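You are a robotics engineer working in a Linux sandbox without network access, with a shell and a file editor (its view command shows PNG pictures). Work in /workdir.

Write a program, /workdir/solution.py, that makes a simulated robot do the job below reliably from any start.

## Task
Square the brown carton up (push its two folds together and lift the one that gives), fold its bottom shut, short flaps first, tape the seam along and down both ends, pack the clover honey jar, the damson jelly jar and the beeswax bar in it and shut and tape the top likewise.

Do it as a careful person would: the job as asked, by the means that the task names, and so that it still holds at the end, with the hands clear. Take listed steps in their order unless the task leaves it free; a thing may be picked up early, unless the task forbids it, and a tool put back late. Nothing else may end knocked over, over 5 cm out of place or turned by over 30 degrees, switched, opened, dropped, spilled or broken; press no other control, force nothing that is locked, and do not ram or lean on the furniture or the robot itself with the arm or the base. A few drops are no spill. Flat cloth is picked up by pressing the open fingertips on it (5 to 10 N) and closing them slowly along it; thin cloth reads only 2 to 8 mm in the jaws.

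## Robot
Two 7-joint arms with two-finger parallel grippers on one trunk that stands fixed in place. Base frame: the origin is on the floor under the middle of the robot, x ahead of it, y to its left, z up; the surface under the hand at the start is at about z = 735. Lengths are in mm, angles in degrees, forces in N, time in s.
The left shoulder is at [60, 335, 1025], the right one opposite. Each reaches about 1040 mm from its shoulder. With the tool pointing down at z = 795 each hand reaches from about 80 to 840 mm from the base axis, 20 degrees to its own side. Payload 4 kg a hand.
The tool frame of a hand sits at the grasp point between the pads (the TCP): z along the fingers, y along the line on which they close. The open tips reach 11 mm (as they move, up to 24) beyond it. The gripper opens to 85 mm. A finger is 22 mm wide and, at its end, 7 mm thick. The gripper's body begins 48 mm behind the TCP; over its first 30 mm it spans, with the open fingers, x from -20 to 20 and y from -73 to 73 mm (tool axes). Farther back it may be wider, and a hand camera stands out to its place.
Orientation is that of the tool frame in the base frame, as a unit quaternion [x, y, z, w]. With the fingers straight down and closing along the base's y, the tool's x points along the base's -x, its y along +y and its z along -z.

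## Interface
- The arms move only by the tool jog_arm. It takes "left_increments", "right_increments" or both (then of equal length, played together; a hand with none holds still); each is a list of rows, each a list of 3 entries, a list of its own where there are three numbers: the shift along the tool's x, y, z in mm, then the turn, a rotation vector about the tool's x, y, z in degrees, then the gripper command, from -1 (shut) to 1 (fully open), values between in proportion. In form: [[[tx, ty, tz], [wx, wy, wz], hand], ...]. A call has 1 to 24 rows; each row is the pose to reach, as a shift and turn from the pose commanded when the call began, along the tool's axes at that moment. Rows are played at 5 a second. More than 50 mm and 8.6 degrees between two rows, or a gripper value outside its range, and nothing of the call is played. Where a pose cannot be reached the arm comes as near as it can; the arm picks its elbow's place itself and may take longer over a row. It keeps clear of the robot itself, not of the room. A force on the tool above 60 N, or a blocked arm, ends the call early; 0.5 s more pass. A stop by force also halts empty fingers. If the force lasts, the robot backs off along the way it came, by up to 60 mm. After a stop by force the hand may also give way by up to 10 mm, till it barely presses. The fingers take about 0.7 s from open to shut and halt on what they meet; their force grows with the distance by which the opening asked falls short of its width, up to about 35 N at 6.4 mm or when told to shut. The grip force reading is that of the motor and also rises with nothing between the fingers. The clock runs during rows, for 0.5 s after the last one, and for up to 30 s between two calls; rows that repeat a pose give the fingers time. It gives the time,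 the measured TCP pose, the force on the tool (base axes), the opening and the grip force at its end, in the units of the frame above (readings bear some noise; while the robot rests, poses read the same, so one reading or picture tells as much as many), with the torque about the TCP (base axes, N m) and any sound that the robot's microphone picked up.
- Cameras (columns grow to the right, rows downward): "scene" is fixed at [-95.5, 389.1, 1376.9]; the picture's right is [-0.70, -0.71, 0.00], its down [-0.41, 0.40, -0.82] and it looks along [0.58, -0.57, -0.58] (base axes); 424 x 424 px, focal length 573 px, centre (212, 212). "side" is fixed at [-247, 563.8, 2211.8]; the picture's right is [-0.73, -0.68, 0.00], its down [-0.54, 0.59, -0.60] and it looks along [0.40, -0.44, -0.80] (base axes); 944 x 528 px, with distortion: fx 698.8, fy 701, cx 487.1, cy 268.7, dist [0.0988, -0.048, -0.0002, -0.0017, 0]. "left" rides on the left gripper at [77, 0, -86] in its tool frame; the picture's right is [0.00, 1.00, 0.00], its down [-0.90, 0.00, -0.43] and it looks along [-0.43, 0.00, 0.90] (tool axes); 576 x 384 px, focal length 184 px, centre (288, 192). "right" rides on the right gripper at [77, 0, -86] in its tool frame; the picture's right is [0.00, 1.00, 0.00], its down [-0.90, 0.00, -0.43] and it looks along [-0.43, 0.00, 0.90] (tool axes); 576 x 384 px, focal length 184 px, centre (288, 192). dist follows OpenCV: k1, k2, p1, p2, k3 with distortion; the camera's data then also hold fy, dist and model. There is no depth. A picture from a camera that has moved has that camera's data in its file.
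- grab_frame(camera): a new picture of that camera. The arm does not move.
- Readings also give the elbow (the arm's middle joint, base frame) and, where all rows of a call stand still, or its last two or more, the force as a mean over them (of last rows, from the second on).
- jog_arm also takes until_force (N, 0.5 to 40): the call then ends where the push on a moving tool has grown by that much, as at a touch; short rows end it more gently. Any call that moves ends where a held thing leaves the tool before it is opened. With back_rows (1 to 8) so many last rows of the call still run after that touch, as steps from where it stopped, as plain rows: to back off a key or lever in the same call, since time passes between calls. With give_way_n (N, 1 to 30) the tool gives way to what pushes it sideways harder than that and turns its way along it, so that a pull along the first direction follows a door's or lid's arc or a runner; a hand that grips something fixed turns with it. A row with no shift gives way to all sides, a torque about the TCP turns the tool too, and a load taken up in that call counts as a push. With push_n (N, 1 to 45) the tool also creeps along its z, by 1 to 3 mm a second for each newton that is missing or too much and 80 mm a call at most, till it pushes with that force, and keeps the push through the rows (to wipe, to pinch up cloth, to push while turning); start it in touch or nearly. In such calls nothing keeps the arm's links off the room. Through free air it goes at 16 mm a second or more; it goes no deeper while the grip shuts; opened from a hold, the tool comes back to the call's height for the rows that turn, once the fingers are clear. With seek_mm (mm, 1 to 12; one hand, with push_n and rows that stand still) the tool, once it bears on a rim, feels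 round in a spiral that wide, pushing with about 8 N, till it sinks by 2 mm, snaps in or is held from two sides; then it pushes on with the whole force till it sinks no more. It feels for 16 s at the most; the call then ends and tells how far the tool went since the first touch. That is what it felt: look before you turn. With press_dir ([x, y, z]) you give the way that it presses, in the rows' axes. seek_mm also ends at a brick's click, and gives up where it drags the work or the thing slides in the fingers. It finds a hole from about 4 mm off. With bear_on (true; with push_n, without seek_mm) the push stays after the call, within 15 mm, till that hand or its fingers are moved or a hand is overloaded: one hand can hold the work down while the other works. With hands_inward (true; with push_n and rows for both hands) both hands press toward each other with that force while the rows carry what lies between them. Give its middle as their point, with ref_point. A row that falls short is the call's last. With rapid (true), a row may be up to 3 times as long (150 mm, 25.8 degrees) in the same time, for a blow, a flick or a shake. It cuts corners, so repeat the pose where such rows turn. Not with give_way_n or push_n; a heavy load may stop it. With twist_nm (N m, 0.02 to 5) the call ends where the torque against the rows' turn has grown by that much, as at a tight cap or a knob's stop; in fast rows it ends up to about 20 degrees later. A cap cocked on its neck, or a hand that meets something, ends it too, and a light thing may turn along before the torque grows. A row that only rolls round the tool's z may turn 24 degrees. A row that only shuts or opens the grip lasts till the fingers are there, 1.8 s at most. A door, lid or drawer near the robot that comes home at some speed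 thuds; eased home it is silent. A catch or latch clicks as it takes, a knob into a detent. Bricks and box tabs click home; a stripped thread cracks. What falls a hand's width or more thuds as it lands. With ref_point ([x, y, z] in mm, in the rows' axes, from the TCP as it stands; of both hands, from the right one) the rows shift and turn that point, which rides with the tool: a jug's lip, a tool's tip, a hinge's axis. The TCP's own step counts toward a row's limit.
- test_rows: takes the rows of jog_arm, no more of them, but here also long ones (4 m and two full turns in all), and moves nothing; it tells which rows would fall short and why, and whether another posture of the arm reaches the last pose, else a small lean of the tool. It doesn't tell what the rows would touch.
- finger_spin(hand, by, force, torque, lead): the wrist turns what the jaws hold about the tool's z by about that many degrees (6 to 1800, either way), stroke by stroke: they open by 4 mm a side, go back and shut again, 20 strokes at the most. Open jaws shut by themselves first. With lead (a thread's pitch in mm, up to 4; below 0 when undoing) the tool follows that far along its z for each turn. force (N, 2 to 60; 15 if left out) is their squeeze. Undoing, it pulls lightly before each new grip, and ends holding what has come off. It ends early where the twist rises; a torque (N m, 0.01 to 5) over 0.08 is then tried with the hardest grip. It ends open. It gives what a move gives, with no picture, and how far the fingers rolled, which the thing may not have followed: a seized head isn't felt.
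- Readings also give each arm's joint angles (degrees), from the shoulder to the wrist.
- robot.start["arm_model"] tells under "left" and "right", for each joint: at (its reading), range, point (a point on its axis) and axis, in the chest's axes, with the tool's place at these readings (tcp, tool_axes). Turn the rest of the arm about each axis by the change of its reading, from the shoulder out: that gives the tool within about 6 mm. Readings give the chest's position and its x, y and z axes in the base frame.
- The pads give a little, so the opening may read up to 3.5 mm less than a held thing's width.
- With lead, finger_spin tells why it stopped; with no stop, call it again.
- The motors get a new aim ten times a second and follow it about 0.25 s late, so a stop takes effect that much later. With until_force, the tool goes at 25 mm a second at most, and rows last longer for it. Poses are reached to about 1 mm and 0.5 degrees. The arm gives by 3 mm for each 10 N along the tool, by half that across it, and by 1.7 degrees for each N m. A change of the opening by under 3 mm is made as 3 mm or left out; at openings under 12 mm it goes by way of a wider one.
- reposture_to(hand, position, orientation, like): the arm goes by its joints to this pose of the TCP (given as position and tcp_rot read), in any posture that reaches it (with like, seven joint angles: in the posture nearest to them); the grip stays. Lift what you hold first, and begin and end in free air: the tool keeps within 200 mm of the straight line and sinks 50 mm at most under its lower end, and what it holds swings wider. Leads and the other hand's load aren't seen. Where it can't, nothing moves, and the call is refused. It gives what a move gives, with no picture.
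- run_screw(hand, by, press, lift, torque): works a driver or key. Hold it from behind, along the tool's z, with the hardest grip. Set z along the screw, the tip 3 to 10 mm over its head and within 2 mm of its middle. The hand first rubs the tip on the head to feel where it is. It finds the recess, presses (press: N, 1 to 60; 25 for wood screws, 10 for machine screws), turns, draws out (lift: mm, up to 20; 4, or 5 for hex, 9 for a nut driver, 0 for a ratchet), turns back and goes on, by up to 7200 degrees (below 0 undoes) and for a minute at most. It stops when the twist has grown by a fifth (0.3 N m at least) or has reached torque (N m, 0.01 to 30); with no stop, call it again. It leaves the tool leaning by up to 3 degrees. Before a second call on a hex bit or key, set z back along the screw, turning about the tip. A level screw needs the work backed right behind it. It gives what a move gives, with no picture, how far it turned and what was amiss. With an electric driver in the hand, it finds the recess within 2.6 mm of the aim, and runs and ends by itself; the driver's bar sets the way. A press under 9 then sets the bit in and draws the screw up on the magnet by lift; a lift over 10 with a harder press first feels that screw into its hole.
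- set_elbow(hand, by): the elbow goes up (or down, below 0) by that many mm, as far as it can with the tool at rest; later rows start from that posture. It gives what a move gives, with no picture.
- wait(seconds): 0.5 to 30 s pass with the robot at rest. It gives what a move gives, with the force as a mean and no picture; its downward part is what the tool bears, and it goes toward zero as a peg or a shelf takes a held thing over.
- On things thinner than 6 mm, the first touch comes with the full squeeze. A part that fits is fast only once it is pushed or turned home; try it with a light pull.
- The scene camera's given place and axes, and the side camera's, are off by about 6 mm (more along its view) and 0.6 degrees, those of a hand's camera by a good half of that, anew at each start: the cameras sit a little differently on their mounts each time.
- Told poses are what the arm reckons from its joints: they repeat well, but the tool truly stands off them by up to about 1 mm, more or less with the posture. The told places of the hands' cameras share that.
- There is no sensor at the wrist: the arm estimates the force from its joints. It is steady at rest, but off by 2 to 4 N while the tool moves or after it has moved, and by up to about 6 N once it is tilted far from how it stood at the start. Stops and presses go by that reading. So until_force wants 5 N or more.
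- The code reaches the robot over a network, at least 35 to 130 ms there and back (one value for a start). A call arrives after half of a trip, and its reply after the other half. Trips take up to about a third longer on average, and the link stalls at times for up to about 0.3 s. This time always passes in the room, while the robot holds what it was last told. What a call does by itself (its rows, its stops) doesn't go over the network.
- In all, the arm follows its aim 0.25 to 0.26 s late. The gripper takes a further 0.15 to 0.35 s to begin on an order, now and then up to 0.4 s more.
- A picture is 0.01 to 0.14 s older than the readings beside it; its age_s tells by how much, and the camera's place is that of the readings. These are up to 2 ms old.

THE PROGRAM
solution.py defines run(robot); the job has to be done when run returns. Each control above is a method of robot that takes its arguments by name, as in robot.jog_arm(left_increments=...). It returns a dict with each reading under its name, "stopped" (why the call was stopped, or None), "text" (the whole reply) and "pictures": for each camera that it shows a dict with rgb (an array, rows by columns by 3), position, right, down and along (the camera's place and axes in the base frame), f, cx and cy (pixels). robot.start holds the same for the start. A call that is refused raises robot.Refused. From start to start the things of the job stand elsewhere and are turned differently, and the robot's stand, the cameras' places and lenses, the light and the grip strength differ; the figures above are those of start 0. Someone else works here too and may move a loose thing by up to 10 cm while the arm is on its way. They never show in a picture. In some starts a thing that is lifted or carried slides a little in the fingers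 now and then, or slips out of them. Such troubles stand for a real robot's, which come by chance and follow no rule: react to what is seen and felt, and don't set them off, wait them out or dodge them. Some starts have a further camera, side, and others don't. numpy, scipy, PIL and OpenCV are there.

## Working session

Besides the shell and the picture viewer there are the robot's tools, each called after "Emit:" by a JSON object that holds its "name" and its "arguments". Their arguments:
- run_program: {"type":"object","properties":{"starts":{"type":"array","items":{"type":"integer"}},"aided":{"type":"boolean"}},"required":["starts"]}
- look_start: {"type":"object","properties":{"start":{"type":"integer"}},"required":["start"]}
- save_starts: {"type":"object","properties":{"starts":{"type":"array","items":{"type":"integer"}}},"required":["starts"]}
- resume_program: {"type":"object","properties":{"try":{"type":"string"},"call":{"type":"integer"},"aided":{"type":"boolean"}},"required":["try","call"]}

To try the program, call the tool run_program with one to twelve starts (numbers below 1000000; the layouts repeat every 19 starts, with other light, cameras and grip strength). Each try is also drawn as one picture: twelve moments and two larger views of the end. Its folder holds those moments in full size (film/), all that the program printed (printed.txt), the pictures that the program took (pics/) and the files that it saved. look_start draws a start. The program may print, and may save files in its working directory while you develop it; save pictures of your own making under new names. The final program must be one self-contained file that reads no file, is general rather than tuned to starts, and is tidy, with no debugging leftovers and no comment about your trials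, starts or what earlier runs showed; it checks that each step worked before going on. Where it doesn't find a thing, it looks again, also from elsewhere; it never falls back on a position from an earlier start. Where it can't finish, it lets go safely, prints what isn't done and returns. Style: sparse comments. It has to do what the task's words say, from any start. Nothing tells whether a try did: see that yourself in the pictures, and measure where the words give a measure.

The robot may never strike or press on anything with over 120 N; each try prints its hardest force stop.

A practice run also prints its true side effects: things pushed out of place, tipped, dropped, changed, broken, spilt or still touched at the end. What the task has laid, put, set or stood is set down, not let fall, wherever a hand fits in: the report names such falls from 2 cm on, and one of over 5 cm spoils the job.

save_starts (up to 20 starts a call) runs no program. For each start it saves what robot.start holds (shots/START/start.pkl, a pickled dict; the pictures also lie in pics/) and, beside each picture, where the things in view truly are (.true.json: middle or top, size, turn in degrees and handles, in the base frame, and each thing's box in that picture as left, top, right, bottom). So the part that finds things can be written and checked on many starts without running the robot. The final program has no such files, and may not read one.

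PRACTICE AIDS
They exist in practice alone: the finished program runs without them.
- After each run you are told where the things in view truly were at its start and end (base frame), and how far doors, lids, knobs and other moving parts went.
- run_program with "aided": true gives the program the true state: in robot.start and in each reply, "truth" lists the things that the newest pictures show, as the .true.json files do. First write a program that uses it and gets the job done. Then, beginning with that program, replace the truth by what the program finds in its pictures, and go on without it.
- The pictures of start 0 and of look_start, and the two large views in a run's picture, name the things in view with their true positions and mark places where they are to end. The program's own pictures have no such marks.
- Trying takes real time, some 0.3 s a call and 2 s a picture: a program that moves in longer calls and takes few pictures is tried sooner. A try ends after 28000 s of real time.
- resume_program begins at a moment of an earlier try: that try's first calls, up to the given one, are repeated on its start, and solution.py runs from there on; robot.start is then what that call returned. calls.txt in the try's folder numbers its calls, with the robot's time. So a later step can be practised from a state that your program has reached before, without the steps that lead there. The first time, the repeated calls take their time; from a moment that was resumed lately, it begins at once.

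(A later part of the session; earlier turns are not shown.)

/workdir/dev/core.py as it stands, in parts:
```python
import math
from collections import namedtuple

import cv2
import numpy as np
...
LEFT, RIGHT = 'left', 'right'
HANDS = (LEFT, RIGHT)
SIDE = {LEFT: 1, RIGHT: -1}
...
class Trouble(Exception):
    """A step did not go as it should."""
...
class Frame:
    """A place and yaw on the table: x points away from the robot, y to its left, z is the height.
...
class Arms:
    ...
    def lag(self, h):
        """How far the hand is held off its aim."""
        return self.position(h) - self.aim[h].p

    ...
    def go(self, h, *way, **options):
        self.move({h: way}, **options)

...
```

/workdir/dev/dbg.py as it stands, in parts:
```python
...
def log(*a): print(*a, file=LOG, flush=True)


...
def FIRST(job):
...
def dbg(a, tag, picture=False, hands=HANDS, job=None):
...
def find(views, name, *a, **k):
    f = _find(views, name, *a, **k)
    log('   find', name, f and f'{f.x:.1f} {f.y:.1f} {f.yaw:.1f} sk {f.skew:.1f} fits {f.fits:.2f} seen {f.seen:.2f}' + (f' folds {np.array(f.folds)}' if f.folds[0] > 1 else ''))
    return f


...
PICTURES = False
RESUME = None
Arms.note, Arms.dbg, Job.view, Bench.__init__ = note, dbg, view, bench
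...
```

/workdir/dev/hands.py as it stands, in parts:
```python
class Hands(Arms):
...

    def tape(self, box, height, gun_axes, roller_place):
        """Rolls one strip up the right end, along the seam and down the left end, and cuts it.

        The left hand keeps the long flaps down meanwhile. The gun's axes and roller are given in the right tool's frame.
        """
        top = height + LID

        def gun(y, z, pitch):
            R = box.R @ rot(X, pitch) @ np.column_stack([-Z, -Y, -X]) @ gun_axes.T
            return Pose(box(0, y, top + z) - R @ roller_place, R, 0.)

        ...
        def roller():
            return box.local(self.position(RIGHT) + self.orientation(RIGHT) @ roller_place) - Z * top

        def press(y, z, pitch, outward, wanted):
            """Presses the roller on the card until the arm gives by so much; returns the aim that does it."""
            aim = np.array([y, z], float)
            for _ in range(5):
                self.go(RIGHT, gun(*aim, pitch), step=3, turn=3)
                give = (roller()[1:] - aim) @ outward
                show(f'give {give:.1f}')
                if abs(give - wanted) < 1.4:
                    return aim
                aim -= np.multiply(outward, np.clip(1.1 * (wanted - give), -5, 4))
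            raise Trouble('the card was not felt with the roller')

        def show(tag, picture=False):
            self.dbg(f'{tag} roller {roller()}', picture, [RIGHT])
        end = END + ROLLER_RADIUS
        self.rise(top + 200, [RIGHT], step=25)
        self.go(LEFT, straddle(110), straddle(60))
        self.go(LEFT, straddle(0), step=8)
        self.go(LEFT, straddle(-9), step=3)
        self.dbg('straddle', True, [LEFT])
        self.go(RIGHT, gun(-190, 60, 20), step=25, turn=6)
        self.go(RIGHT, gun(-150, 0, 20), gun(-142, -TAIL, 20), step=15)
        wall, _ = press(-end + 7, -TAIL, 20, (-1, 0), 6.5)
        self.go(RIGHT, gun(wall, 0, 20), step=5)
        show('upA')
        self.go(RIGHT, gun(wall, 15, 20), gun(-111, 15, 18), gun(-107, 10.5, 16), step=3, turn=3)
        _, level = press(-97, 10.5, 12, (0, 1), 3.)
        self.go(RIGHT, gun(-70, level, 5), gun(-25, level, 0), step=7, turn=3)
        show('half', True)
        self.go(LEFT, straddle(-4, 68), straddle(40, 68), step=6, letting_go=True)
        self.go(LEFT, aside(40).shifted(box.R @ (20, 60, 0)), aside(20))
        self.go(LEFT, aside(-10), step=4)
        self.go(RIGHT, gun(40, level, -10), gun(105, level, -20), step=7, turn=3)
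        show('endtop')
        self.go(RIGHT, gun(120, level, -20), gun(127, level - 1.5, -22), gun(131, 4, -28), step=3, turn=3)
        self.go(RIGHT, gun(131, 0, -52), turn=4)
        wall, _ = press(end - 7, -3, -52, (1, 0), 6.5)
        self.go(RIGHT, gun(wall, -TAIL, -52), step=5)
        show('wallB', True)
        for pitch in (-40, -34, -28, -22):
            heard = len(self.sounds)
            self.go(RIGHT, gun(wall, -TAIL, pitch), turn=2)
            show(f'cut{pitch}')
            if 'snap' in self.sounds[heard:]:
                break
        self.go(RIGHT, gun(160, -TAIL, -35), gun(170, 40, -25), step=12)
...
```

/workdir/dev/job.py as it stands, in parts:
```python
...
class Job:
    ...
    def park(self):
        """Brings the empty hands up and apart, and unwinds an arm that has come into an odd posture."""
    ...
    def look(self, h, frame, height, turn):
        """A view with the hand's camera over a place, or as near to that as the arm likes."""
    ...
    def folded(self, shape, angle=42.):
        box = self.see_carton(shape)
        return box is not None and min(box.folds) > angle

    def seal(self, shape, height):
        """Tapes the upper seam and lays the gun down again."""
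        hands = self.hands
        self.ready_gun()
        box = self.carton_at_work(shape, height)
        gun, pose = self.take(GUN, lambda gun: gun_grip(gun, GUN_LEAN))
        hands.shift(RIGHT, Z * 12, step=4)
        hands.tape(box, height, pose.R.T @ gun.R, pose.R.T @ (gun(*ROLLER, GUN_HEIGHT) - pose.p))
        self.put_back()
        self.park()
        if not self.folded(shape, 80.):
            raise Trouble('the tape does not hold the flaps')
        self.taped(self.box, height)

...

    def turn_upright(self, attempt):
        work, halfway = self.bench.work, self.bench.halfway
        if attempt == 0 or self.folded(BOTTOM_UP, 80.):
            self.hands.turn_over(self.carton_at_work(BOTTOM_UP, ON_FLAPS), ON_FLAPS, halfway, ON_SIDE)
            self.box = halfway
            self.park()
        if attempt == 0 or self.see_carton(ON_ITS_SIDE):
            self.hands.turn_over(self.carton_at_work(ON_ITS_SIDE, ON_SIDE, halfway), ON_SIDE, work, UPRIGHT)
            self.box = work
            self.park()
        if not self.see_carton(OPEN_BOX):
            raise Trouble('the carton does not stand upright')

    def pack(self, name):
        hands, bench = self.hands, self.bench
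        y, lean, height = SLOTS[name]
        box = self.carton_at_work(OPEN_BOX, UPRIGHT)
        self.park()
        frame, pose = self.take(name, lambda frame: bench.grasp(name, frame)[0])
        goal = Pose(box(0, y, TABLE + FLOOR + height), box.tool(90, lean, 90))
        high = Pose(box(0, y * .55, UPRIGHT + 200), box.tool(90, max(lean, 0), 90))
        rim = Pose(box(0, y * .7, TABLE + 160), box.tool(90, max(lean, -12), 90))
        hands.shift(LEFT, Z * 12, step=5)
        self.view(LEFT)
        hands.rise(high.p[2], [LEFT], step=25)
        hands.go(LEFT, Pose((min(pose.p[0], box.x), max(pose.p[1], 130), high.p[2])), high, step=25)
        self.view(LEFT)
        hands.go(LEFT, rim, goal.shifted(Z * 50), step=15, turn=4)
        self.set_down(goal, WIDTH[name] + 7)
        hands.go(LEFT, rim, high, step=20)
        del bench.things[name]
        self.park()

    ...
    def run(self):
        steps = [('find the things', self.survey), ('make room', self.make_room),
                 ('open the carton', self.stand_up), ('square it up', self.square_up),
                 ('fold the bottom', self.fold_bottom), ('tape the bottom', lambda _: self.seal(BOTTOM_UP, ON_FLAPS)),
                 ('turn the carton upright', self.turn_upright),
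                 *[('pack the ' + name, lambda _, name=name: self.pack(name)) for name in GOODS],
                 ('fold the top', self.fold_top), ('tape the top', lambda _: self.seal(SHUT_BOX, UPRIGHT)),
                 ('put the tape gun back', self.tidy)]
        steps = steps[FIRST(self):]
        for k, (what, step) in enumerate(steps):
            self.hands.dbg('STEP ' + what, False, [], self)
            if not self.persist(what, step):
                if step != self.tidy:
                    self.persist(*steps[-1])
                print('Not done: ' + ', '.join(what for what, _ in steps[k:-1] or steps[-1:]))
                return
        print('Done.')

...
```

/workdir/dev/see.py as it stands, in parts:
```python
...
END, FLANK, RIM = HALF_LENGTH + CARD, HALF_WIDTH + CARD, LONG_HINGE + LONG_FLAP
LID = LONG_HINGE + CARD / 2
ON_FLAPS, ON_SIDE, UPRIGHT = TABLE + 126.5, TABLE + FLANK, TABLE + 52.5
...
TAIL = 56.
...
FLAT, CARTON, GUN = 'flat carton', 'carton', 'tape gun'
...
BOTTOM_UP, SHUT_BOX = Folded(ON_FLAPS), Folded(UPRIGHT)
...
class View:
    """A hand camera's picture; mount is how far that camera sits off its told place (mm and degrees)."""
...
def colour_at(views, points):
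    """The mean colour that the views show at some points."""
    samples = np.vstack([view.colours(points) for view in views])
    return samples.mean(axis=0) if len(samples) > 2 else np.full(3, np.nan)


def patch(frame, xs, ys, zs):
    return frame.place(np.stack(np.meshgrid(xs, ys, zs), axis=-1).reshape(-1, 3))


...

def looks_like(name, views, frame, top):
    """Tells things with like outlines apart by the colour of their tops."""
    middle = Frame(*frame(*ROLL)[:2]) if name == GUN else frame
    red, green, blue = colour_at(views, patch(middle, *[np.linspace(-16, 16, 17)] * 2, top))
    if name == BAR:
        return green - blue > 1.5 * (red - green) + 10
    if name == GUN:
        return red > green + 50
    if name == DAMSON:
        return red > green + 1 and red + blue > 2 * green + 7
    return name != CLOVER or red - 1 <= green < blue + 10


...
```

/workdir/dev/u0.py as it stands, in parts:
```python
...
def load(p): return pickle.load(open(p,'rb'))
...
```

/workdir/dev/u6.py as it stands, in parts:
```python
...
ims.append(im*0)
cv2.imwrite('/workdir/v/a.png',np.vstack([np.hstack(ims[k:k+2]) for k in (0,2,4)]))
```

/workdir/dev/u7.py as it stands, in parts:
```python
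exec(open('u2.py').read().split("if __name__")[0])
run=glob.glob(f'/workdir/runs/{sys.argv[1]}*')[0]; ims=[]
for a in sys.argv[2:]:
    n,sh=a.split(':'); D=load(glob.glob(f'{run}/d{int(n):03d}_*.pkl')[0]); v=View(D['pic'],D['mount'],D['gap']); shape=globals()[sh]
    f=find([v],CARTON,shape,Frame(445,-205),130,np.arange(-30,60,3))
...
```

View /workdir/runs/048_start6/film.png

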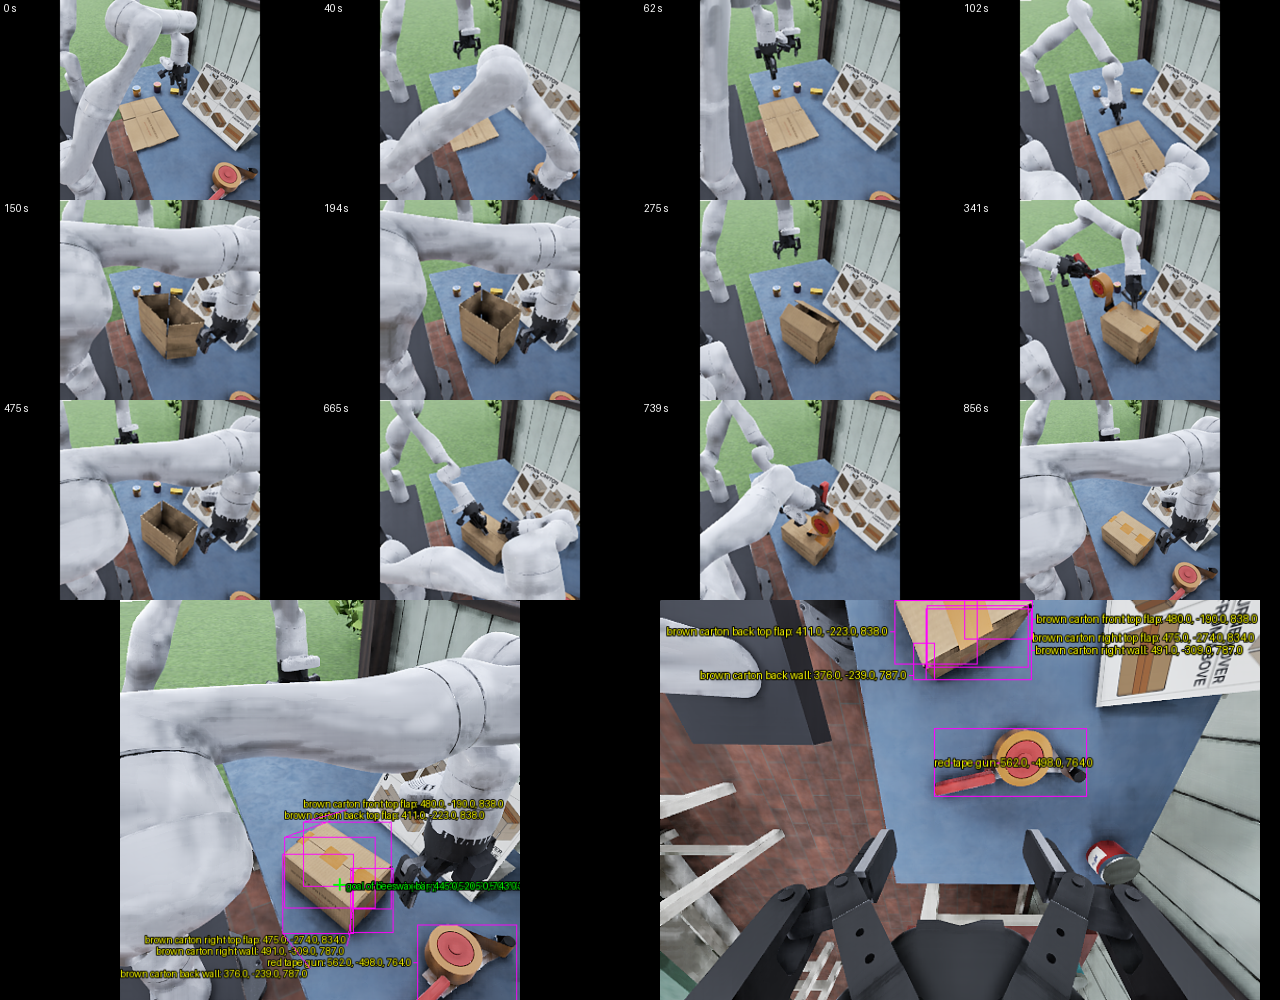

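```bash
cd /workdir; mkdir -p dev/bak048; cp dev/{core,see,plan,hands,job,dbg}.py dev/bak048/; grep -E "^\[|find|NOTE|BENCH" runs/048_start6/log.txt | grep -v parked | cut -c1-150
```

```text
[STEP find the things #0] t=0.0 n=None
   find tape gun 561.8 -498.9 13.5 sk 0.0 fits 0.95 seen 1.00
   find clover honey jar 413.0 228.4 -3.2 sk -0.0 fits 0.76 seen 1.00
   find damson jelly jar 560.0 216.0 -0.9 sk -0.0 fits 0.94 seen 1.00
   find beeswax bar 678.5 148.8 -31.7 sk 0.0 fits 0.97 seen 1.00
BENCH 280.0 445.0 {'flat': (392, -16, 0), 'tape': (562, -499, 13), 'clov': (413, 228, -3), 'dams': (560, 216, -1), 'bees': (679, 149, -32)} {'left': a
[STEP make room #1] t=19.0 n=17
   find tape gun 562.3 -498.4 13.8 sk 0.0 fits 0.99 seen 1.00
   find tape gun 562.3 -498.3 13.8 sk 0.0 fits 1.00 seen 1.00
[again tape gun 0.1 0.97 1.00] t=32.9 n=27
[gripped] t=42.1 n=30
[set] t=46.3 n=33
   find tape gun 540.0 -620.3 15.0 sk 0.0 fits 1.00 seen 1.00
[STEP open the carton #2] t=56.2 n=39
   find flat carton 391.3 -16.6 -0.3 sk 0.0 fits 0.85 seen 1.00
[press] t=73.2 n=46
   find flat carton 444.7 -277.3 0.2 sk 0.0 fits 0.98 seen 1.00
[folds {'left': np.float64(195.88908507124384), 'right': np.float64(-184.4416755988281)} {'left': np.float64(735.571978916067), 'right': np.float64(74
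[a8] t=115.2 n=64
[a86] t=123.8 n=68
[slid] t=131.0 n=70
[opened] t=134.1 n=72
[squeeze] t=135.6 n=73
[rolled] t=141.1 n=74
   find carton 443.8 -204.0 14.0 sk -27.5 fits 0.82 seen 1.00
[STEP square it up #3] t=154.1 n=81
   find carton 444.0 -204.0 14.0 sk -27.7 fits 0.82 seen 1.00
[pinched] t=163.2 n=87
   find carton 448.1 -204.2 26.5 sk -1.7 fits 0.84 seen 1.00
[STEP fold the bottom #4] t=197.5 n=96
[deep] t=207.6 n=99
[short] t=221.1 n=101
[long] t=230.1 n=103
   find carton 447.5 -205.2 26.7 sk -3.4 fits 0.90 seen 1.00 folds [54. 53.]
[STEP tape the bottom #5] t=254.6 n=109
   find tape gun 540.0 -620.5 14.9 sk 0.0 fits 1.00 seen 1.00
   find carton 447.4 -205.4 26.7 sk -3.5 fits 0.94 seen 1.00 folds [54.  52.8]
   find tape gun 540.0 -620.3 14.9 sk 0.0 fits 0.98 seen 1.00
[again tape gun 1.1 0.89 0.80] t=272.5 n=121
[gripped] t=282.5 n=124
[straddle] t=293.1 n=129
[give 5.5 roller [  -0.1 -125.   -56.6]] t=305.7 n=133
[upA roller [  -0.4 -123.5    0.9]] t=308.6 n=134 rip
[give 2.2 roller [ -1.2 -96.9  12.7]] t=314.1 n=136
[half roller [  0.  -25.8  12.3]] t=318.1 n=137 rip
[endtop roller [ -1.6 103.7  13.7]] t=332.2 n=142 snap
[give 3.3 roller [ -0.9 122.8  -0. ]] t=340.7 n=145 rip
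[give 6.6 roller [ -1.  122.6   0.2]] t=341.7 n=146
[wallB roller [ -0.2 121.7 -55. ]] t=344.4 n=147 rip rip
[cut-40 roller [ -1.  121.8 -55.1]] t=346.6 n=148 snap
[back roller [  -0.4 -192.    80.2]] t=358.6 n=152
[set] t=371.4 n=155
   find carton 450.7 -206.2 28.6 sk -2.3 fits 0.83 seen 1.00 folds [90. 90.]
[STEP turn the carton upright #6] t=397.6 n=172
   find carton 450.5 -206.0 28.6 sk -2.6 fits 0.86 seen 1.00 folds [90. 90.]
[squeeze] t=411.9 n=179
[rolled] t=417.3 n=180
[odd] t=426.6 n=184
   find carton 441.4 -248.9 12.8 sk 0.0 fits 0.68 seen 1.00
[squeeze] t=447.4 n=194
[rolled] t=454.1 n=196
   find carton 444.2 -205.6 24.2 sk 0.0 fits 0.95 seen 1.00
[STEP pack the clover honey jar #7] t=467.3 n=203
   find carton 444.0 -206.0 24.2 sk 0.0 fits 0.93 seen 1.00
   find beeswax bar None
   find damson jelly jar 559.8 215.1 -0.9 sk -0.0 fits 0.93 seen 1.00
   find clover honey jar 414.7 228.2 3.2 sk -0.0 fits 0.71 seen 1.00
[again clover honey jar 1.0 1.00 1.00] t=479.1 n=213
[gripped] t=488.0 n=216
[set] t=505.9 n=225
[STEP pack the damson jelly jar #8] t=515.4 n=230
   find carton 444.1 -205.6 24.2 sk 0.0 fits 0.93 seen 1.00
   find beeswax bar 678.3 147.7 -32.3 sk 0.0 fits 1.00 seen 1.00
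   find damson jelly jar 558.9 214.6 -0.2 sk -0.0 fits 0.74 seen 1.00
[again damson jelly jar 2.0 0.92 1.00] t=528.0 n=240
[gripped] t=537.0 n=243
[set] t=555.3 n=252
[STEP pack the beeswax bar #9] t=565.4 n=257
   find carton 443.9 -205.8 24.2 sk 0.0 fits 0.93 seen 1.00
   find beeswax bar 678.3 147.7 -32.2 sk -0.0 fits 1.00 seen 1.00
[again beeswax bar 1.7 0.97 1.00] t=578.0 n=267
[gripped] t=587.2 n=270
[set] t=607.1 n=280
[STEP fold the top #10] t=616.8 n=285
   find carton 443.9 -205.7 24.1 sk 0.0 fits 0.94 seen 1.00
[short] t=632.7 n=292
[far] t=638.6 n=294
[long] t=649.0 n=297
   find carton 444.7 -205.6 23.9 sk 1.7 fits 0.99 seen 1.00 folds [53.6 52.6]
[STEP tape the top #11] t=674.7 n=304
   find tape gun 540.6 -620.7 15.1 sk 0.0 fits 0.98 seen 1.00
   find carton 444.7 -205.5 23.9 sk 1.7 fits 0.99 seen 1.00 folds [53.5 52.5]
   find tape gun 540.5 -620.9 15.1 sk 0.0 fits 1.00 seen 1.00
[again tape gun 0.8 0.85 0.80] t=690.5 n=316
[gripped] t=700.2 n=319
[straddle] t=710.7 n=324
[give 5.4 roller [  -0.6 -124.9  -55.7]] t=723.1 n=328
[upA roller [  -0.8 -122.8    1.2]] t=726.0 n=329 rip
[give 2.8 roller [ -0.1 -95.7  13.3]] t=731.6 n=331
[half roller [ -1.2 -24.7  13. ]] t=735.5 n=332 snap rip rip
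[endtop roller [ -1.2 104.4  13.5]] t=751.3 n=337 snap rip rip
[give 5.2 roller [  0.1 124.7   1.1]] t=761.3 n=340 snap rip
[wallB roller [ -0.2 125.2 -54.2]] t=764.0 n=341 rip
[cut-40 roller [ -0.3 127.  -54.5]] t=766.2 n=342 snap rip snap
[back roller [  -0.2 -191.3   80.4]] t=779.6 n=346
[set] t=792.2 n=349
   find carton 445.5 -206.6 23.9 sk 1.1 fits 0.86 seen 1.00 folds [90. 90.]
[STEP put the tape gun back #12] t=822.3 n=366
   find tape gun 542.0 -620.4 15.4 sk 0.0 fits 0.99 seen 1.00
   find tape gun 541.6 -620.4 15.4 sk 0.0 fits 0.99 seen 1.00
[again tape gun 0.4 0.98 1.00] t=831.3 n=375
[gripped] t=840.5 n=378
[set] t=844.8 n=381
   find tape gun 562.6 -498.4 14.2 sk 0.0 fits 0.99 seen 1.00
```

```bash
cd /workdir/dev; grep -nE "ST[0-9]+|^\[STEP|find carton" ../runs/048_start6/log.txt | cut -c1-60 | grep -E -A9 "STEP (tape|turn)" | grep -E "ST[0-9]|STEP" | tr '\n' ';' | cut -c1-1500; echo; ls ../runs/048_start6/d0*.png | xargs -n1 basename | tr '\n' ' '
```

```text
96:[STEP tape the bottom #5] t=254.6 n=109;97:   ST17 bbf=53 btf=1 fbf=53 lbf=91 ltf=-0 lw=88 rbf=89 rt;99:   ST18 bbf=53 btf=1 fbf=53 ftf=1 lbf=91 ltf=-0 lw=88 rbf;101:   ST19 bbf=53 btf=1 fbf=53 lbf=91 ltf=-0 lw=88 rbf=89 r;103:   ST20 bbf=53 fbf=53 lbf=91 ltf=-0 lw=88 rbf=89 rtf=0 |;135:   ST21 bbf=90 btf=0 fbf=90 ftf=0 lbf=91 ltf=-0 lw=88 rb;137:   ST22 bbf=90 btf=0 fbf=90 ftf=0 lbf=91 ltf=-0 lw=88 rb;141:   ST23 bbf=90 btf=0 fbf=90 ftf=0 lbf=91 lw=88 rbf=90 rt;145:[STEP turn the carton upright #6] t=397.6 n=172;146:   ST24 bbf=90 btf=0 fbf=90 ftf=0 lbf=91 ltf=-0 lw=88 rb;159:   ST25 bbf=90 btf=1 fbf=90 ftf=0 lbf=90 ltf=-0 lw=88 rb;170:   ST26 bbf=90 btf=1 fbf=90 ftf=0 lbf=90 ltf=-0 lw=89 rb;172:[STEP pack the clover honey jar #7] t=467.3 n=203;173:   ST27 bbf=90 btf=1 fbf=90 ftf=0 lbf=90 ltf=-0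 lw=89 rb;252:[STEP tape the top #11] t=674.7 n=304;253:   ST44 btf=53 ftf=52 lbf=90 ltf=88 lw=89 rtf=88 | box [;255:   ST45 bbf=90 btf=53 fbf=90 ftf=52 lbf=90 ltf=88 lw=89 ;257:   ST46 btf=53 ftf=52 lbf=90 ltf=88 lw=89 rtf=88 | box [;259:   ST47 btf=53 ftf=52 lbf=90 ltf=88 lw=89 rbf=90 rtf=88 ;289:   ST48 bbf=90 btf=90 fbf=90 ftf=90 lbf=90 ltf=90 lw=89 ;291:   ST49 bbf=90 btf=90 fbf=90 ftf=90 lbf=90 ltf=90 lw=89 ;295:   ST50 bbf=90 btf=90 fbf=90 ftf=90 ltf=90 lw=89 rbf=90 ;

d001_left.png d002_right.png d003_left.png d004_right.png d005_left.png d006_right.png d007_right.png d008_right.png d009_right.png d010_right.png d011_right.png d012_right.png d013_right.png d014_right.png d015_right.png d016_right.png d017_right.png d018_right.png d019_right.png d020_right.png d021_right.png d022_left.png d023_right.png d024_right.png d025_right.png d026_right.png d027_right.png d028_left.png d029_left.png d030_left.png d031_left.png d032_right.png d033_left.png d034_left.png d035_left.png d036_left.png d037_right.png d038_left.png d039_left.png d040_left.png d041_left.png d042_right.png d043_right.png d044_right.png d045_right.png d046_right.png d047_right.png d048_right.png d049_left.png d050_right.png d051_right.png d052_right.png d053_right.png d054_right.png 
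```

```bash
cd /workdir/dev; cat > crop.py <<'EOF'
import sys,glob,cv2,numpy as np
run=glob.glob(f'/workdir/runs/{sys.argv[1]}*')[0]; cols=int(sys.argv[2]); k=float(sys.argv[3]); ims=[]
for a in sys.argv[4:]:
    n,*b=a.split(':'); im=cv2.imread(glob.glob(f'{run}/d{int(n):03d}_*.png')[0])
    x0,x1,y0,y1=map(int,b[0].split(',')) if b else (140,436,0,230)
    im=cv2.resize(im[y0:y1,x0:x1],None,fx=k,fy=k,interpolation=cv2.INTER_CUBIC); cv2.putText(im,n,(4,16),0,.55,(0,255,255),2); ims.append(im)
H,W=max(i.shape[0] for i in ims),max(i.shape[1] for i in ims)
ims=[np.pad(i,((0,H-i.shape[0]),(0,W-i.shape[1]),(0,0))) for i in ims]
while len(ims)%cols: ims.append(ims[0]*0)
cv2.imwrite('/workdir/v/a.png',np.vstack([np.hstack(ims[k:k+cols]) for k in range(0,len(ims),cols)]))
EOF
python3 crop.py 048 3 1.7 21 22:280,576,0,230 23:280,576,0,230 48 49:280,576,0,230 50:280,576,0,230
```

```text
(no output)
```

View /workdir/v/a.png

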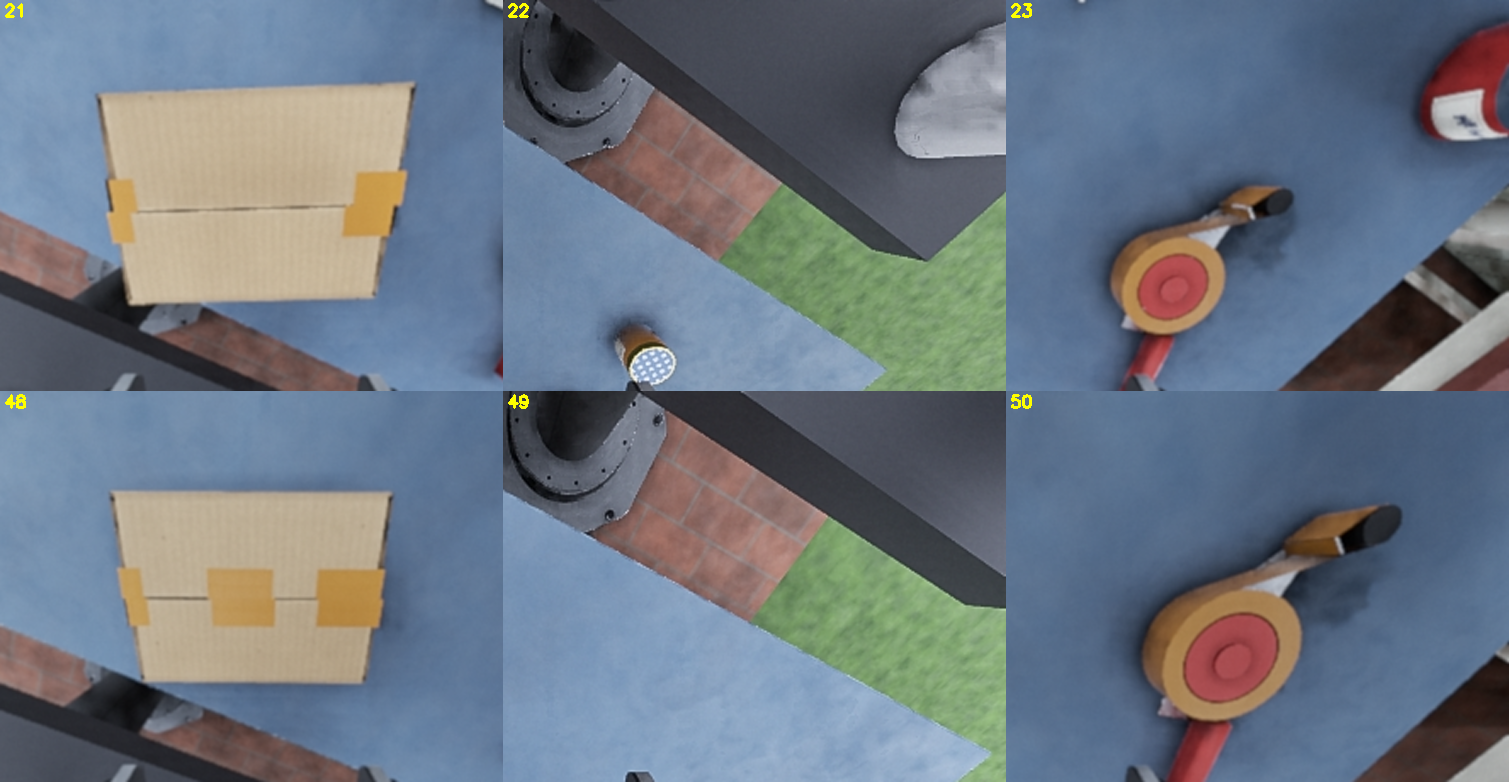

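```bash
cd /workdir; grep -A1 -E "^\[(gripped|give|upA|half|endtop|wallB|cut|back)" runs/048_start6/log.txt | grep -v "^--" | cut -c1-140 | sed -n '3,22p;29,50p'; echo; ls runs/044*/; grep -A1 -E "^\[(give|upA|half|endtop|wallB|cut|back)" runs/044*/printed.txt runs/044*/log.txt 2>/dev/null| grep -v "^--" | cut -d: -f2- | cut -c1-170 | tail -24; cd dev; python3 crop.py 048 4 1.5 22:0,250,0,260 23:0,250,0,260 49:0,250,0,260 50:0,250,0,260
```

```text
[gripped] t=282.5 n=124
   r [ 502.9 -647.6  763.9] lag [ 0.9  0.8 -0.1] F [ 0.5 -0.6  6. ] T [-0.1  0.3  0.1] 22.4 -88 66 -48 106 -10 10 92
[give 5.5 roller [  -0.1 -125.   -56.6]] t=305.7 n=133
   r [ 545.  -401.  1020.3] lag [ 1.1 -3.8  0.3] F [-0.2 -4.3 -3.5] T [-0.4 -0.5 -0.2] 22.4 -76 79 -116 106 64 64 163
[upA roller [  -0.4 -123.5    0.9]] t=308.6 n=134 rip
   r [ 544.7 -400.9 1077.1] lag [ 0.8 -3.7  1.1] F [-0.5 -3.2 -3.6] T [-0.3 -0.3 -0.1] 22.4 -75 74 -120 100 58 68 164
[give 2.2 roller [ -1.2 -96.9  12.7]] t=314.1 n=136
   r [ 523.4 -358.7 1099.3] lag [ 0.2 -2.6  1.2] F [-1.  -1.7 -0.6] T [ 0.2  0.  -0.1] 22.4 -75 67 -122 106 61 65 157
[half roller [  0.  -25.8  12.3]] t=318.1 n=137 rip
   r [ 474.4 -260.2 1110.8] lag [ 0.5 -2.1  1.6] F [-0.3 -0.5 -2.4] T [ 0.1 -0.   0.1] 22.4 -74 49 -126 119 66 58 138
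[endtop roller [ -1.6 103.7  13.7]] t=332.2 n=142 snap
   r [ 385.2  -86.1 1113. ] lag [-0.9 -2.5  3.3] F [-0.4 -1.2 -1.4] T [0.4 0.2 0.3] 22.4 -62 10 -132 120 62 56 115
[give 3.3 roller [ -0.9 122.8  -0. ]] t=340.7 n=145 rip
   r [ 335.6   12.9 1056.5] lag [-2.  -0.   5.1] F [-4.4  4.1  2.5] T [0.3 0.6 0.2] 22.4 -69 -27 -146 109 57 64 116
[give 6.6 roller [ -1.  122.6   0.2]] t=341.7 n=146
   r [ 336.3   11.9 1057.6] lag [-2.9  2.2  6.2] F [-6.3  4.3  2.6] T [0.4 0.4 0.4] 22.1 -69 -26 -146 110 57 64 116
[wallB roller [ -0.2 121.7 -55. ]] t=344.4 n=147 rip rip
   r [ 337.1   10.9 1002.7] lag [-2.1  1.2  4.3] F [-4.7  1.9 -1. ] T [0.8 0.6 0.5] 22.1 -79 -30 -158 114 63 63 104
[cut-40 roller [ -1.  121.8 -55.1]] t=346.6 n=148 snap
   r [ 351.   -18.3 1024.6] lag [-2.6  0.5  3.3] F [-4.8  5.  -3.7] T [ 0.7  0.3 -0.1] 22.4 -74 -20 -147 120 62 53 104
[gripped] t=587.2 n=270
   l [679.9 147.6 763.6] lag [ 1.6 -0.1  0.6] F [-0.2 -0.5 -2.4] T [-0.  -0.2  0.2] 41.9 19 53 9 80 -21 34 34
[gripped] t=700.2 n=319
   r [ 503.  -648.7  763.7] lag [ 0.4  0.4 -0.3] F [-2.9  0.   2.7] T [-0.1  0.2 -0. ] 22.4 -91 70 -54 106 24 11 61
[give 5.4 roller [  -0.6 -124.9  -55.7]] t=723.1 n=328
   r [ 532.9 -405.6  947.1] lag [ 1.3 -3.7  1.1] F [ 0.9 -4.3 -3.1] T [-0.5 -0.3  0.2] 22.4 -81 82 -105 114 70 52 162
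[upA roller [  -0.8 -122.8    1.2]] t=726.0 n=329 rip
   r [ 532.4 -404.8 1003.4] lag [ 0.8 -2.9  1.4] F [-0.1 -2.1 -3.7] T [-0.4 -0.3 -0.1] 22.4 -80 77 -111 110 63 57 162
[give 2.8 roller [ -0.1 -95.7  13.3]] t=731.6 n=331
   r [ 513.5 -361.1 1025.8] lag [ 0.5 -1.3  1.7] F [-0.6 -0.5 -0.2] T [ 0.2  0.  -0. ] 22.4 -80 68 -113 118 67 52 153
[half roller [ -1.2 -24.7  13. ]] t=735.5 n=332 snap rip rip
   r [ 468.4 -261.6 1037.3] lag [-0.2 -2.1  2.1] F [-0.4  0.7 -2. ] T [-0.1  0.2  0.1] 22.4 -75 46 -116 131 78 44 124
[endtop roller [ -1.2 104.4  13.5]] t=751.3 n=337 snap rip rip
   r [ 389.3  -82.8 1038.9] lag [-0.3 -2.   3.2] F [-1.6 -1.  -2.8] T [0.2 0.1 0.2] 22.4 -54 -4 -112 128 64 38 104
[give 5.2 roller [  0.1 124.7   1.1]] t=761.3 n=340 snap rip
   r [343.4  19.6 983.8] lag [-2.5  1.6  6.4] F [-6.1  4.2  3.9] T [0.4 0.7 0.2] 22.4 -82 -34 -162 111 62 65 102
[wallB roller [ -0.2 125.2 -54.2]] t=764.0 n=341 rip
   r [343.5  19.  929.5] lag [-2.4  1.   5.1] F [-4.2  2.2 -1.6] T [0.8 0.4 0.6] 22.4 -89 -40 -171 113 68 65 91
[cut-40 roller [ -0.3 127.  -54.5]] t=766.2 n=342 snap rip snap
   r [356.4  -9.4 951.4] lag [-2.4  1.9  4.1] F [-3.1  3.5 -3.1] T [0.9 0.3 0.3] 22.4 -81 -30 -153 121 67 48 90
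[back roller [  -0.2 -191.3   80.4]] t=779.6 n=346
   r [ 549.1 -441.1 1096.1] lag [ 0.9 -1.9  0.1] F [-2.3  0.8 -2.3] T [-0.2  0.1 -0.1] 22.7 -81 66 -116 98 56 64 171

calls.txt
d01_short.pkl
d01_short.png
d02_far.pkl
d02_far.png
d03_long.pkl
d03_long.png
d04_folded.pkl
d04_folded.png
d08_half.pkl
d08_half.png
d09_edgeB.pkl
d09_edgeB.png
d11_wallB.pkl
d11_wallB.png
d13_off.pkl
d13_off.png
d14_done.pkl
d14_done.png
end.pkl
end.png
film
film.png
pics
printed.txt
solution.py
[give 6.1 roller [  -1.1 -125.6  -57.9]] t=474.5 ['rip']
runs/044_start7/printed.txt-   r [ 546.7 -404.3  946.2] lag [ 0.1 -2.5  0.2] F [ 2.4 -6.3 -5.8] T [-0.4 -0.1  0.6] 21.8 -78 84 -107 113 73 56 160 ez 1074.1
[upA roller [  -1.3 -125.1   -3.3]] t=477.5 ['snap', 'rip', 'rip']
runs/044_start7/printed.txt-   r [ 546.6 -403.5 1001. ] lag [-0.  -1.7 -1. ] F [ 2.3 -3.3 -6.8] T [-0.7 -0.1  0.3] 21.8 -77 79 -113 109 67 60 160 ez 1108.2
[half roller [  0.7 -24.5  13.5]] t=485.6 ['rip', 'rip', 'rip', 'rip']
runs/044_start7/printed.txt-   r [ 483.1 -260.  1038.1] lag [-0.3 -0.6  2.8] F [ 1.9 -3.5  4.2] T [0.5 0.2 0.5] 21.8 -70 51 -116 129 82 51 122 ez 1295.9
[give 6.3 roller [ -2.1 125.8  -7.2]] t=509.2 ['rip']
runs/044_start7/printed.txt-   r [356.9  20.2 975.6] lag [-3.5  2.4 -1.8] F [ 1.6  2.7 -4.1] T [0.8 0.8 0.4] 21.8 56 44 -45 110 79 100 88 ez 1333.0
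[wallB roller [ -2.  125.8 -59.6]] t=512.1 ['rip', 'snap', 'rip']
runs/044_start7/printed.txt-   r [357.   20.  923.4] lag [-3.4  2.2 -1. ] F [ 1.2  4.6 -4.5] T [0.6 0.7 0.1] 21.8 58 50 -42 111 82 98 81 ez 1299.0
[cut-40 roller [ -1.5 127.3 -60. ]] t=514.4 ['snap']
runs/044_start7/printed.txt-   r [369.8  -8.4 945.3] lag [-3.5  3.  -2. ] F [-1.6  4.6 -4.9] T [0.8 0.6 0.4] 21.8 48 40 -48 120 83 88 76 ez 1352.1
```

View /workdir/v/a.png

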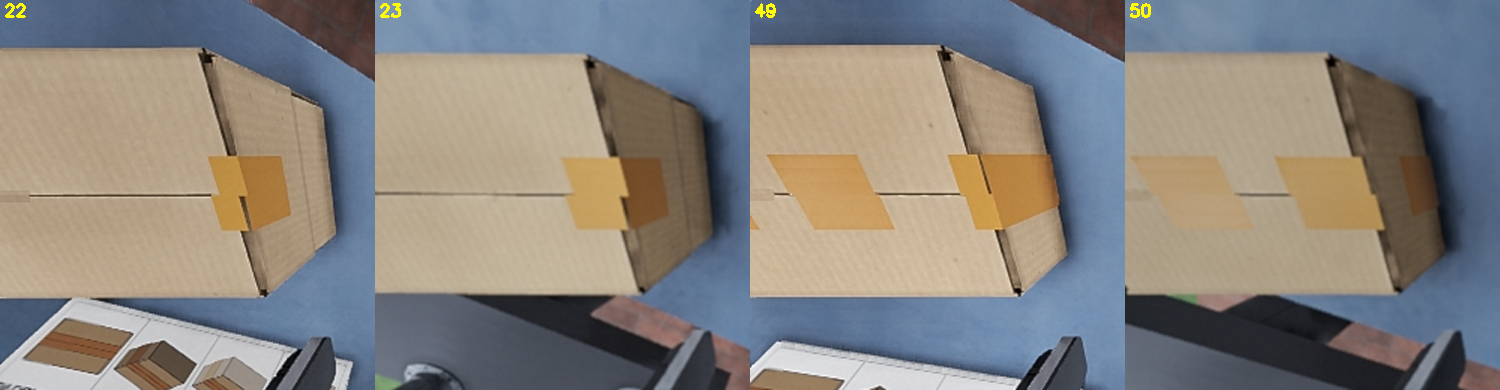

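```bash
cd /workdir/dev; python3 - <<'EOF'
s=open('hands.py').read()
a=s.index("        def press(y, z, pitch"); b=s.index("        def show(tag")
s=s[:a]+'''        def lag(y, z):
            return roller()[1:] - (y, z)

        def press(y, z, pitch, outward, wanted):
            """Presses the roller on the card until the arm gives by so much more than in free air; returns that aim."""
            aim = np.array([y, z], float)
            for _ in range(5):
                self.go(RIGHT, gun(*aim, pitch), step=3, turn=3)
                missing = wanted + firmer - (lag(*aim) - free) @ outward
                show(f'missing {missing:.1f} free {free} aim {aim}')
                if abs(missing) < 1:
                    return aim
                aim -= np.multiply(outward, np.clip(1.1 * missing, -5, 4))
            raise Trouble('the card was not felt with the roller')

'''+s[b:]
a=s.index("        self.go(RIGHT, gun(-190, 60, 20), step=25"); b=s.index("        show('half', True)")
s=s[:a]+'''        self.go(RIGHT, gun(-190, 60, 25), step=25, turn=6)
        self.go(RIGHT, gun(-150, 0, 33), gun(-136, -TAIL - 8, 33), step=15)
        self.go(RIGHT, gun(-134, -TAIL, 33), step=3)
        free = lag(-134, -TAIL)
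        wall, _ = press(-end + 7, -TAIL, 33, (-1, 0), 6.)
        self.go(RIGHT, gun(wall, -12, 33), step=5)
        show('upA')
        self.go(RIGHT, gun(wall, 14, 33), gun(-112, 15, 20), gun(-108, 11, 12), step=3, turn=3)
        _, level = press(-100, 8, 6, (0, 1), 4.)
        self.go(RIGHT, gun(-70, level, -3), gun(-25, level, -6), step=7, turn=3)
'''+s[b:]
s=s.replace('''        self.go(RIGHT, gun(40, level, -10), gun(105, level, -20), step=7, turn=3)
''','''        self.go(RIGHT, gun(40, level, -12), step=7, turn=3)
        show('mid')
        self.go(RIGHT, gun(105, level, -20), step=7, turn=3)
''')
s=s.replace('''        self.go(RIGHT, gun(120, level, -20), gun(127, level - 1.5, -22), gun(131, 4, -28), step=3, turn=3)
        self.go(RIGHT, gun(131, 0, -52), turn=4)
        wall, _ = press(end - 7, -3, -52, (1, 0), 6.5)
''','''        self.go(RIGHT, gun(120, level + 1, -20), gun(127, level, -22), gun(131, 6, -28), step=3, turn=3)
        self.go(RIGHT, gun(131, 5, -52), gun(131, 2, -52), gun(131, -1, -52), turn=4)
        free = lag(131, -1)
        wall, _ = press(end - 7, -7, -52, (1, 0), 6.)
''')
s=s.replace("gun_axes, roller_place):","gun_axes, roller_place, firmer):")
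open('hands.py','w').write(s)

s=open('see.py').read()
s=s.replace('''def looks_like(''','''def tape_share(views, box, places):
    """At which share of some places (y, z) round the carton's middle the views show tape."""
    def tint(view, xs, y, z):
        red, _, blue = colour_at([view], patch(box, xs, y, z))
        return (red - blue) / (red + blue + 20)

    def shows(view, y, z):
        card = tint(view, np.r_[-54:-35:3, 36:55:3], y, z)
        return all(tint(view, side * np.arange(7, 16, 2), y, z) > card + .04 for side in (-1, 1))
    return np.mean([any(shows(view, y, z) for view in views) for y, z in places])


def looks_like(''')
open('see.py','w').write(s)

s=open('job.py').read()
a=s.index("        if not self.folded(shape, 80.):\n            raise Trouble('the tape does"); b=s.index("    def turn_upright")
s=s[:a]+'''        if not self.folded(shape, 80.) or not self.taped(self.box, height + LID):
            raise Trouble('the tape is not on all the way')

    def taped(self, box, top):
        """Looks at both ends of the carton for tape along the seam and down the walls."""
        views, shares = [], []
        for h in HANDS:
            views.append(self.look(h, Frame(*box(0, SIDE[h] * 240)[:2]), top + 110, box.yaw - 180 * (h == RIGHT)))
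            shares.append(tape_share(views[-1:], box, [(SIDE[h] * END, top - depth) for depth in range(12, 45, 4)]))
            self.park()
        shares.append(tape_share(views, box, [(y, top) for y in range(-100, 101, 5)]))
        self.hands.dbg(f'TAPE {shares}', False, [])
        return min(shares) > .93

'''+s[b:]
s=s.replace("def seal(self, shape, height):","def seal(self, shape, height, attempt):")
s=s.replace("GUN_HEIGHT) - pose.p))","GUN_HEIGHT) - pose.p), attempt)")
s=s.replace("lambda _: self.seal(BOTTOM_UP, ON_FLAPS)","partial(self.seal, BOTTOM_UP, ON_FLAPS)").replace("lambda _: self.seal(SHUT_BOX, UPRIGHT)","partial(self.seal, SHUT_BOX, UPRIGHT)")
s=s.replace("lambda _, name=name: self.pack(name)","partial(self.pack, name)").replace("def pack(self, name):","def pack(self, name, attempt):")
s=s.replace("steps = steps[FIRST(self):]","steps = steps[FIRST(self):STOP]")
open('job.py','w').write(s)
s=open('core.py').read()
s=s.replace("from collections import namedtuple\n","from collections import namedtuple\nfrom functools import partial\n")
open('core.py','w').write(s)
s=open('dbg.py').read()
s=s.replace("RESUME = None","RESUME, STOP = None, None")
open('dbg.py','w').write(s)
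EOF
cat > u8.py <<'EOF'
exec(open('u0.py').read())
import sys
run=glob.glob(f'/workdir/runs/{sys.argv[1]}*')[0]
def V(n):
    D=load(glob.glob(f'{run}/d{int(n):03d}_*.pkl')[0]); return View(D['pic'],D['mount'],D['gap'])
for a in sys.argv[2:]:
    n,sh=a.split(':'); n=int(n); shape=globals()[sh]; top=shape.top
    box=find([V(n)],CARTON,shape,Frame(445,-205),130,np.arange(-30,60,3)); vs=[V(n+1),V(n+2)]
    def c(v,y,z):
        t=lambda xs:(lambda r,g,b:(r-b)/(r+b+20))(*colour_at([v],patch(box,xs,y,z)))
        return 100*(min(t(s*np.arange(7,16,2)) for s in (-1,1))-t(np.r_[-54:-35:3,36:55:3]))
    for v,s in zip(vs,(1,-1)): print('end',*[f'{c(v,s*END,top-d):.0f}' for d in range(4,80,4)])
    for v in vs+[V(n)]: print('top',*[f'{c(v,y,top):.0f}' for y in range(-100,101,5)])
EOF
python3 u8.py 048 21:BOTTOM_UP 48:SHUT_BOX
cat > res.sh <<'EOF'
#!/bin/bash
# res.sh RUN STEP STOP : build for resuming
cd /workdir/dev; ./mk.sh core.py see.py plan.py hands.py job.py dbg.py
if [ -n "$1" ]; then sed -i "s/^RESUME, STOP = .*/RESUME, STOP = ('$1*', $2), ${3:-None}/" ../solution.py; grep -h "STEP.*#$2\]" ../runs/$1*/log.txt; fi
EOF
chmod +x res.sh; ./res.sh 048 5 6
```

```text
end 29 30 30 30 29 29 29 29 29 28 28 28 28 27 13 2 -0 0 0
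end 25 26 25 24 23 23 23 22 22 22 21 21 20 15 5 1 0 0 0
top nan nan nan nan nan nan nan nan nan nan nan nan -1 -0 -1 -1 -1 -1 -0 -1 -1 -0 -1 -0 0 0 -0 0 -0 -0 0 -0 0 0 -0 0 -0 -0 0 4 31
top 22 21 21 22 22 3 1 -0 -0 -0 -0 -1 -1 -0 -0 -1 -1 -1 -0 -0 -0 -1 -0 -0 0 0 0 0 0 0 0 1 0 1 nan nan nan nan nan nan nan
top 32 32 32 31 20 0 1 0 0 -0 -0 -0 -0 -0 -0 -0 -1 -0 -0 -0 -0 -0 -0 -0 0 -0 0 -0 0 -0 -0 -0 0 -0 -0 -0 -0 -0 0 1 18
end 30 30 30 30 30 30 30 29 29 29 28 28 28 28 28 28 27 27 27
end -1 -1 -0 -0 -0 -0 0 0 0 1 9 17 19 18 18 16 16 15 14
top nan nan nan nan nan nan nan nan nan nan nan nan nan 0 -0 -0 14 17 17 17 17 17 18 18 19 19 20 4 -0 -1 -1 -1 -1 -0 -1 -0 -0 -0 -0 22 31
top 19 18 18 17 17 17 16 16 16 5 -0 -1 -1 -1 -1 -1 -1 5 8 8 8 7 7 7 7 8 8 8 5 -0 -1 -0 -0 -1 nan nan nan nan nan nan nan
top 30 29 29 30 29 29 30 30 21 1 -0 -0 -0 -0 -1 -1 2 20 21 21 21 20 20 19 19 19 19 16 1 -0 -0 -0 -1 -0 -0 -0 -0 -0 -0 4 24
[STEP tape the bottom #5] t=254.6 n=109
```

Emit:
{"name": "resume_program", "arguments": {"try": "048_start6", "call": 109, "aided": true}}

```text
start 6: the program ran to its end; ended at 410 s after 65 calls; force stops 0; side effects: none; picture: runs/049_start6/film.png
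truly, at the start (base frame, mm): brown carton middle [392.0, 60.0, 737.0], turned -90.0 degrees; clover honey jar middle [414.0, 227.0, 768.0], turned 62.0 degrees; brown carton inside top [347.0, 60.0, 813.0], turned -90.0 degrees; damson jelly jar middle [560.0, 214.0, 768.0], turned 101.0 degrees; beeswax bar middle [678.0, 147.0, 747.0], turned -32.0 degrees; brown carton back top flap middle [480.0, -91.0, 746.0], turned to 0.0 degrees (shut 90.0, open 0.0); brown carton back wall middle [391.0, -90.0, 746.0], turned to 178.0 degrees (shut 90.0, open 0.0); brown carton right wall middle [391.0, -126.0, 739.0], turned to 2.0 degrees (shut 90.0, open 0.0); brown carton front top flap middle [481.0, 59.0, 737.0], turned to 0.0 degrees (shut 90.0, open 0.0); carton leaflet middle [792.0, -161.0, 868.0], turned -79.0 degrees; brown carton left top flap middle [477.0, 94.0, 743.0], turned to 0.0 degrees (shut 90.0, open 0.0); brown carton back bottom flap middle [302.0, -90.0, 746.0], turned to 0.0 degrees (shut 90.0, open 0.0); brown carton right bottom flap middle [306.0, -125.0, 739.0], turned to -0.0 degrees (shut 90.0, open 0.0); brown carton left wall middle [392.0, 95.0, 743.0], turned to 2.0 degrees (shut 90.0, open 0.0); brown carton front bottom flap middle [303.0, 60.0, 737.0], turned to 0.0 degrees (shut 90.0, open 0.0); brown carton left bottom flap middle [307.0, 95.0, 743.0], turned to 0.0 degrees (shut 90.0, open 0.0)
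truly, at the end (base frame, mm): brown carton middle [381.0, -239.0, 861.0], turned -62.0 degrees; clover honey jar middle [414.0, 227.0, 768.0], turned 62.0 degrees; brown carton inside top [448.0, -203.0, 906.0], turned -62.0 degrees; damson jelly jar middle [560.0, 214.0, 768.0], turned 101.0 degrees; beeswax bar middle [678.0, 147.0, 747.0], turned -32.0 degrees; brown carton right bottom flap middle [486.0, -270.0, 908.0], turned to 90.0 degrees (shut 90.0, open 0.0); brown carton right wall middle [503.0, -305.0, 861.0], turned to 87.4 degrees (shut 90.0, open 0.0); brown carton front bottom flap middle [414.0, -221.0, 912.0], turned to 90.3 degrees (shut 90.0, open 0.0); brown carton left bottom flap middle [414.0, -142.0, 908.0], turned to 91.0 degrees (shut 90.0, open 0.0); brown carton back bottom flap middle [485.0, -191.0, 912.0], turned to 90.3 degrees (shut 90.0, open 0.0); brown carton left wall middle [397.0, -107.0, 861.0], turned to 87.4 degrees (shut 90.0, open 0.0); brown carton right top flap middle [502.0, -305.0, 777.0], turned to 0.0 degrees (shut 90.0, open 0.0); red tape gun middle [539.0, -622.0, 764.0], turned 15.0 degrees; brown carton back wall middle [519.0, -173.0, 861.0], turned to 92.6 degrees (shut 90.0, open 0.0); brown carton left top flap middle [397.0, -107.0, 777.0], turned to -0.0 degrees (shut 90.0, open 0.0); brown carton front top flap middle [381.0, -239.0, 773.0], turned to 0.5 degrees (shut 90.0, open 0.0)
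truly, parts that move: brown carton back top flap turns from 90 (shut) to 0 (open) degrees: 0 at the start, -0.3 to 1.1 on the way, 1.1 at the end; brown carton back wall turns from 90 (shut) to 0 (open) degrees: 178 at the start, 46.1 to 178 on the way, 92.6 at the end; brown carton right wall turns from 90 (shut) to 0 (open) degrees: 2 at the start, 2 to 133.9 on the way, 87.4 at the end; brown carton front top flap turns from 90 (shut) to 0 (open) degrees: 0 at the start, -0.3 to 1 on the way, 0.5 at the end; brown carton left top flap turns from 90 (shut) to 0 (open) degrees: 0 at the start, 0 to 0 on the way, -0 at the end; brown carton back bottom flap turns from 90 (shut) to 0 (open) degrees: 0 at the start, 0 to 90.3 on the way, 90.3 at the end; brown carton right bottom flap turns from 90 (shut) to 0 (open) degrees: -0 at the start, -0.5 to 147.5 on the way, 90 at the end; brown carton left wall turns from 90 (shut) to 0 (open) degrees: 2 at the start, 2 to 133.9 on the way, 87.4 at the end
Done.
real 239
```

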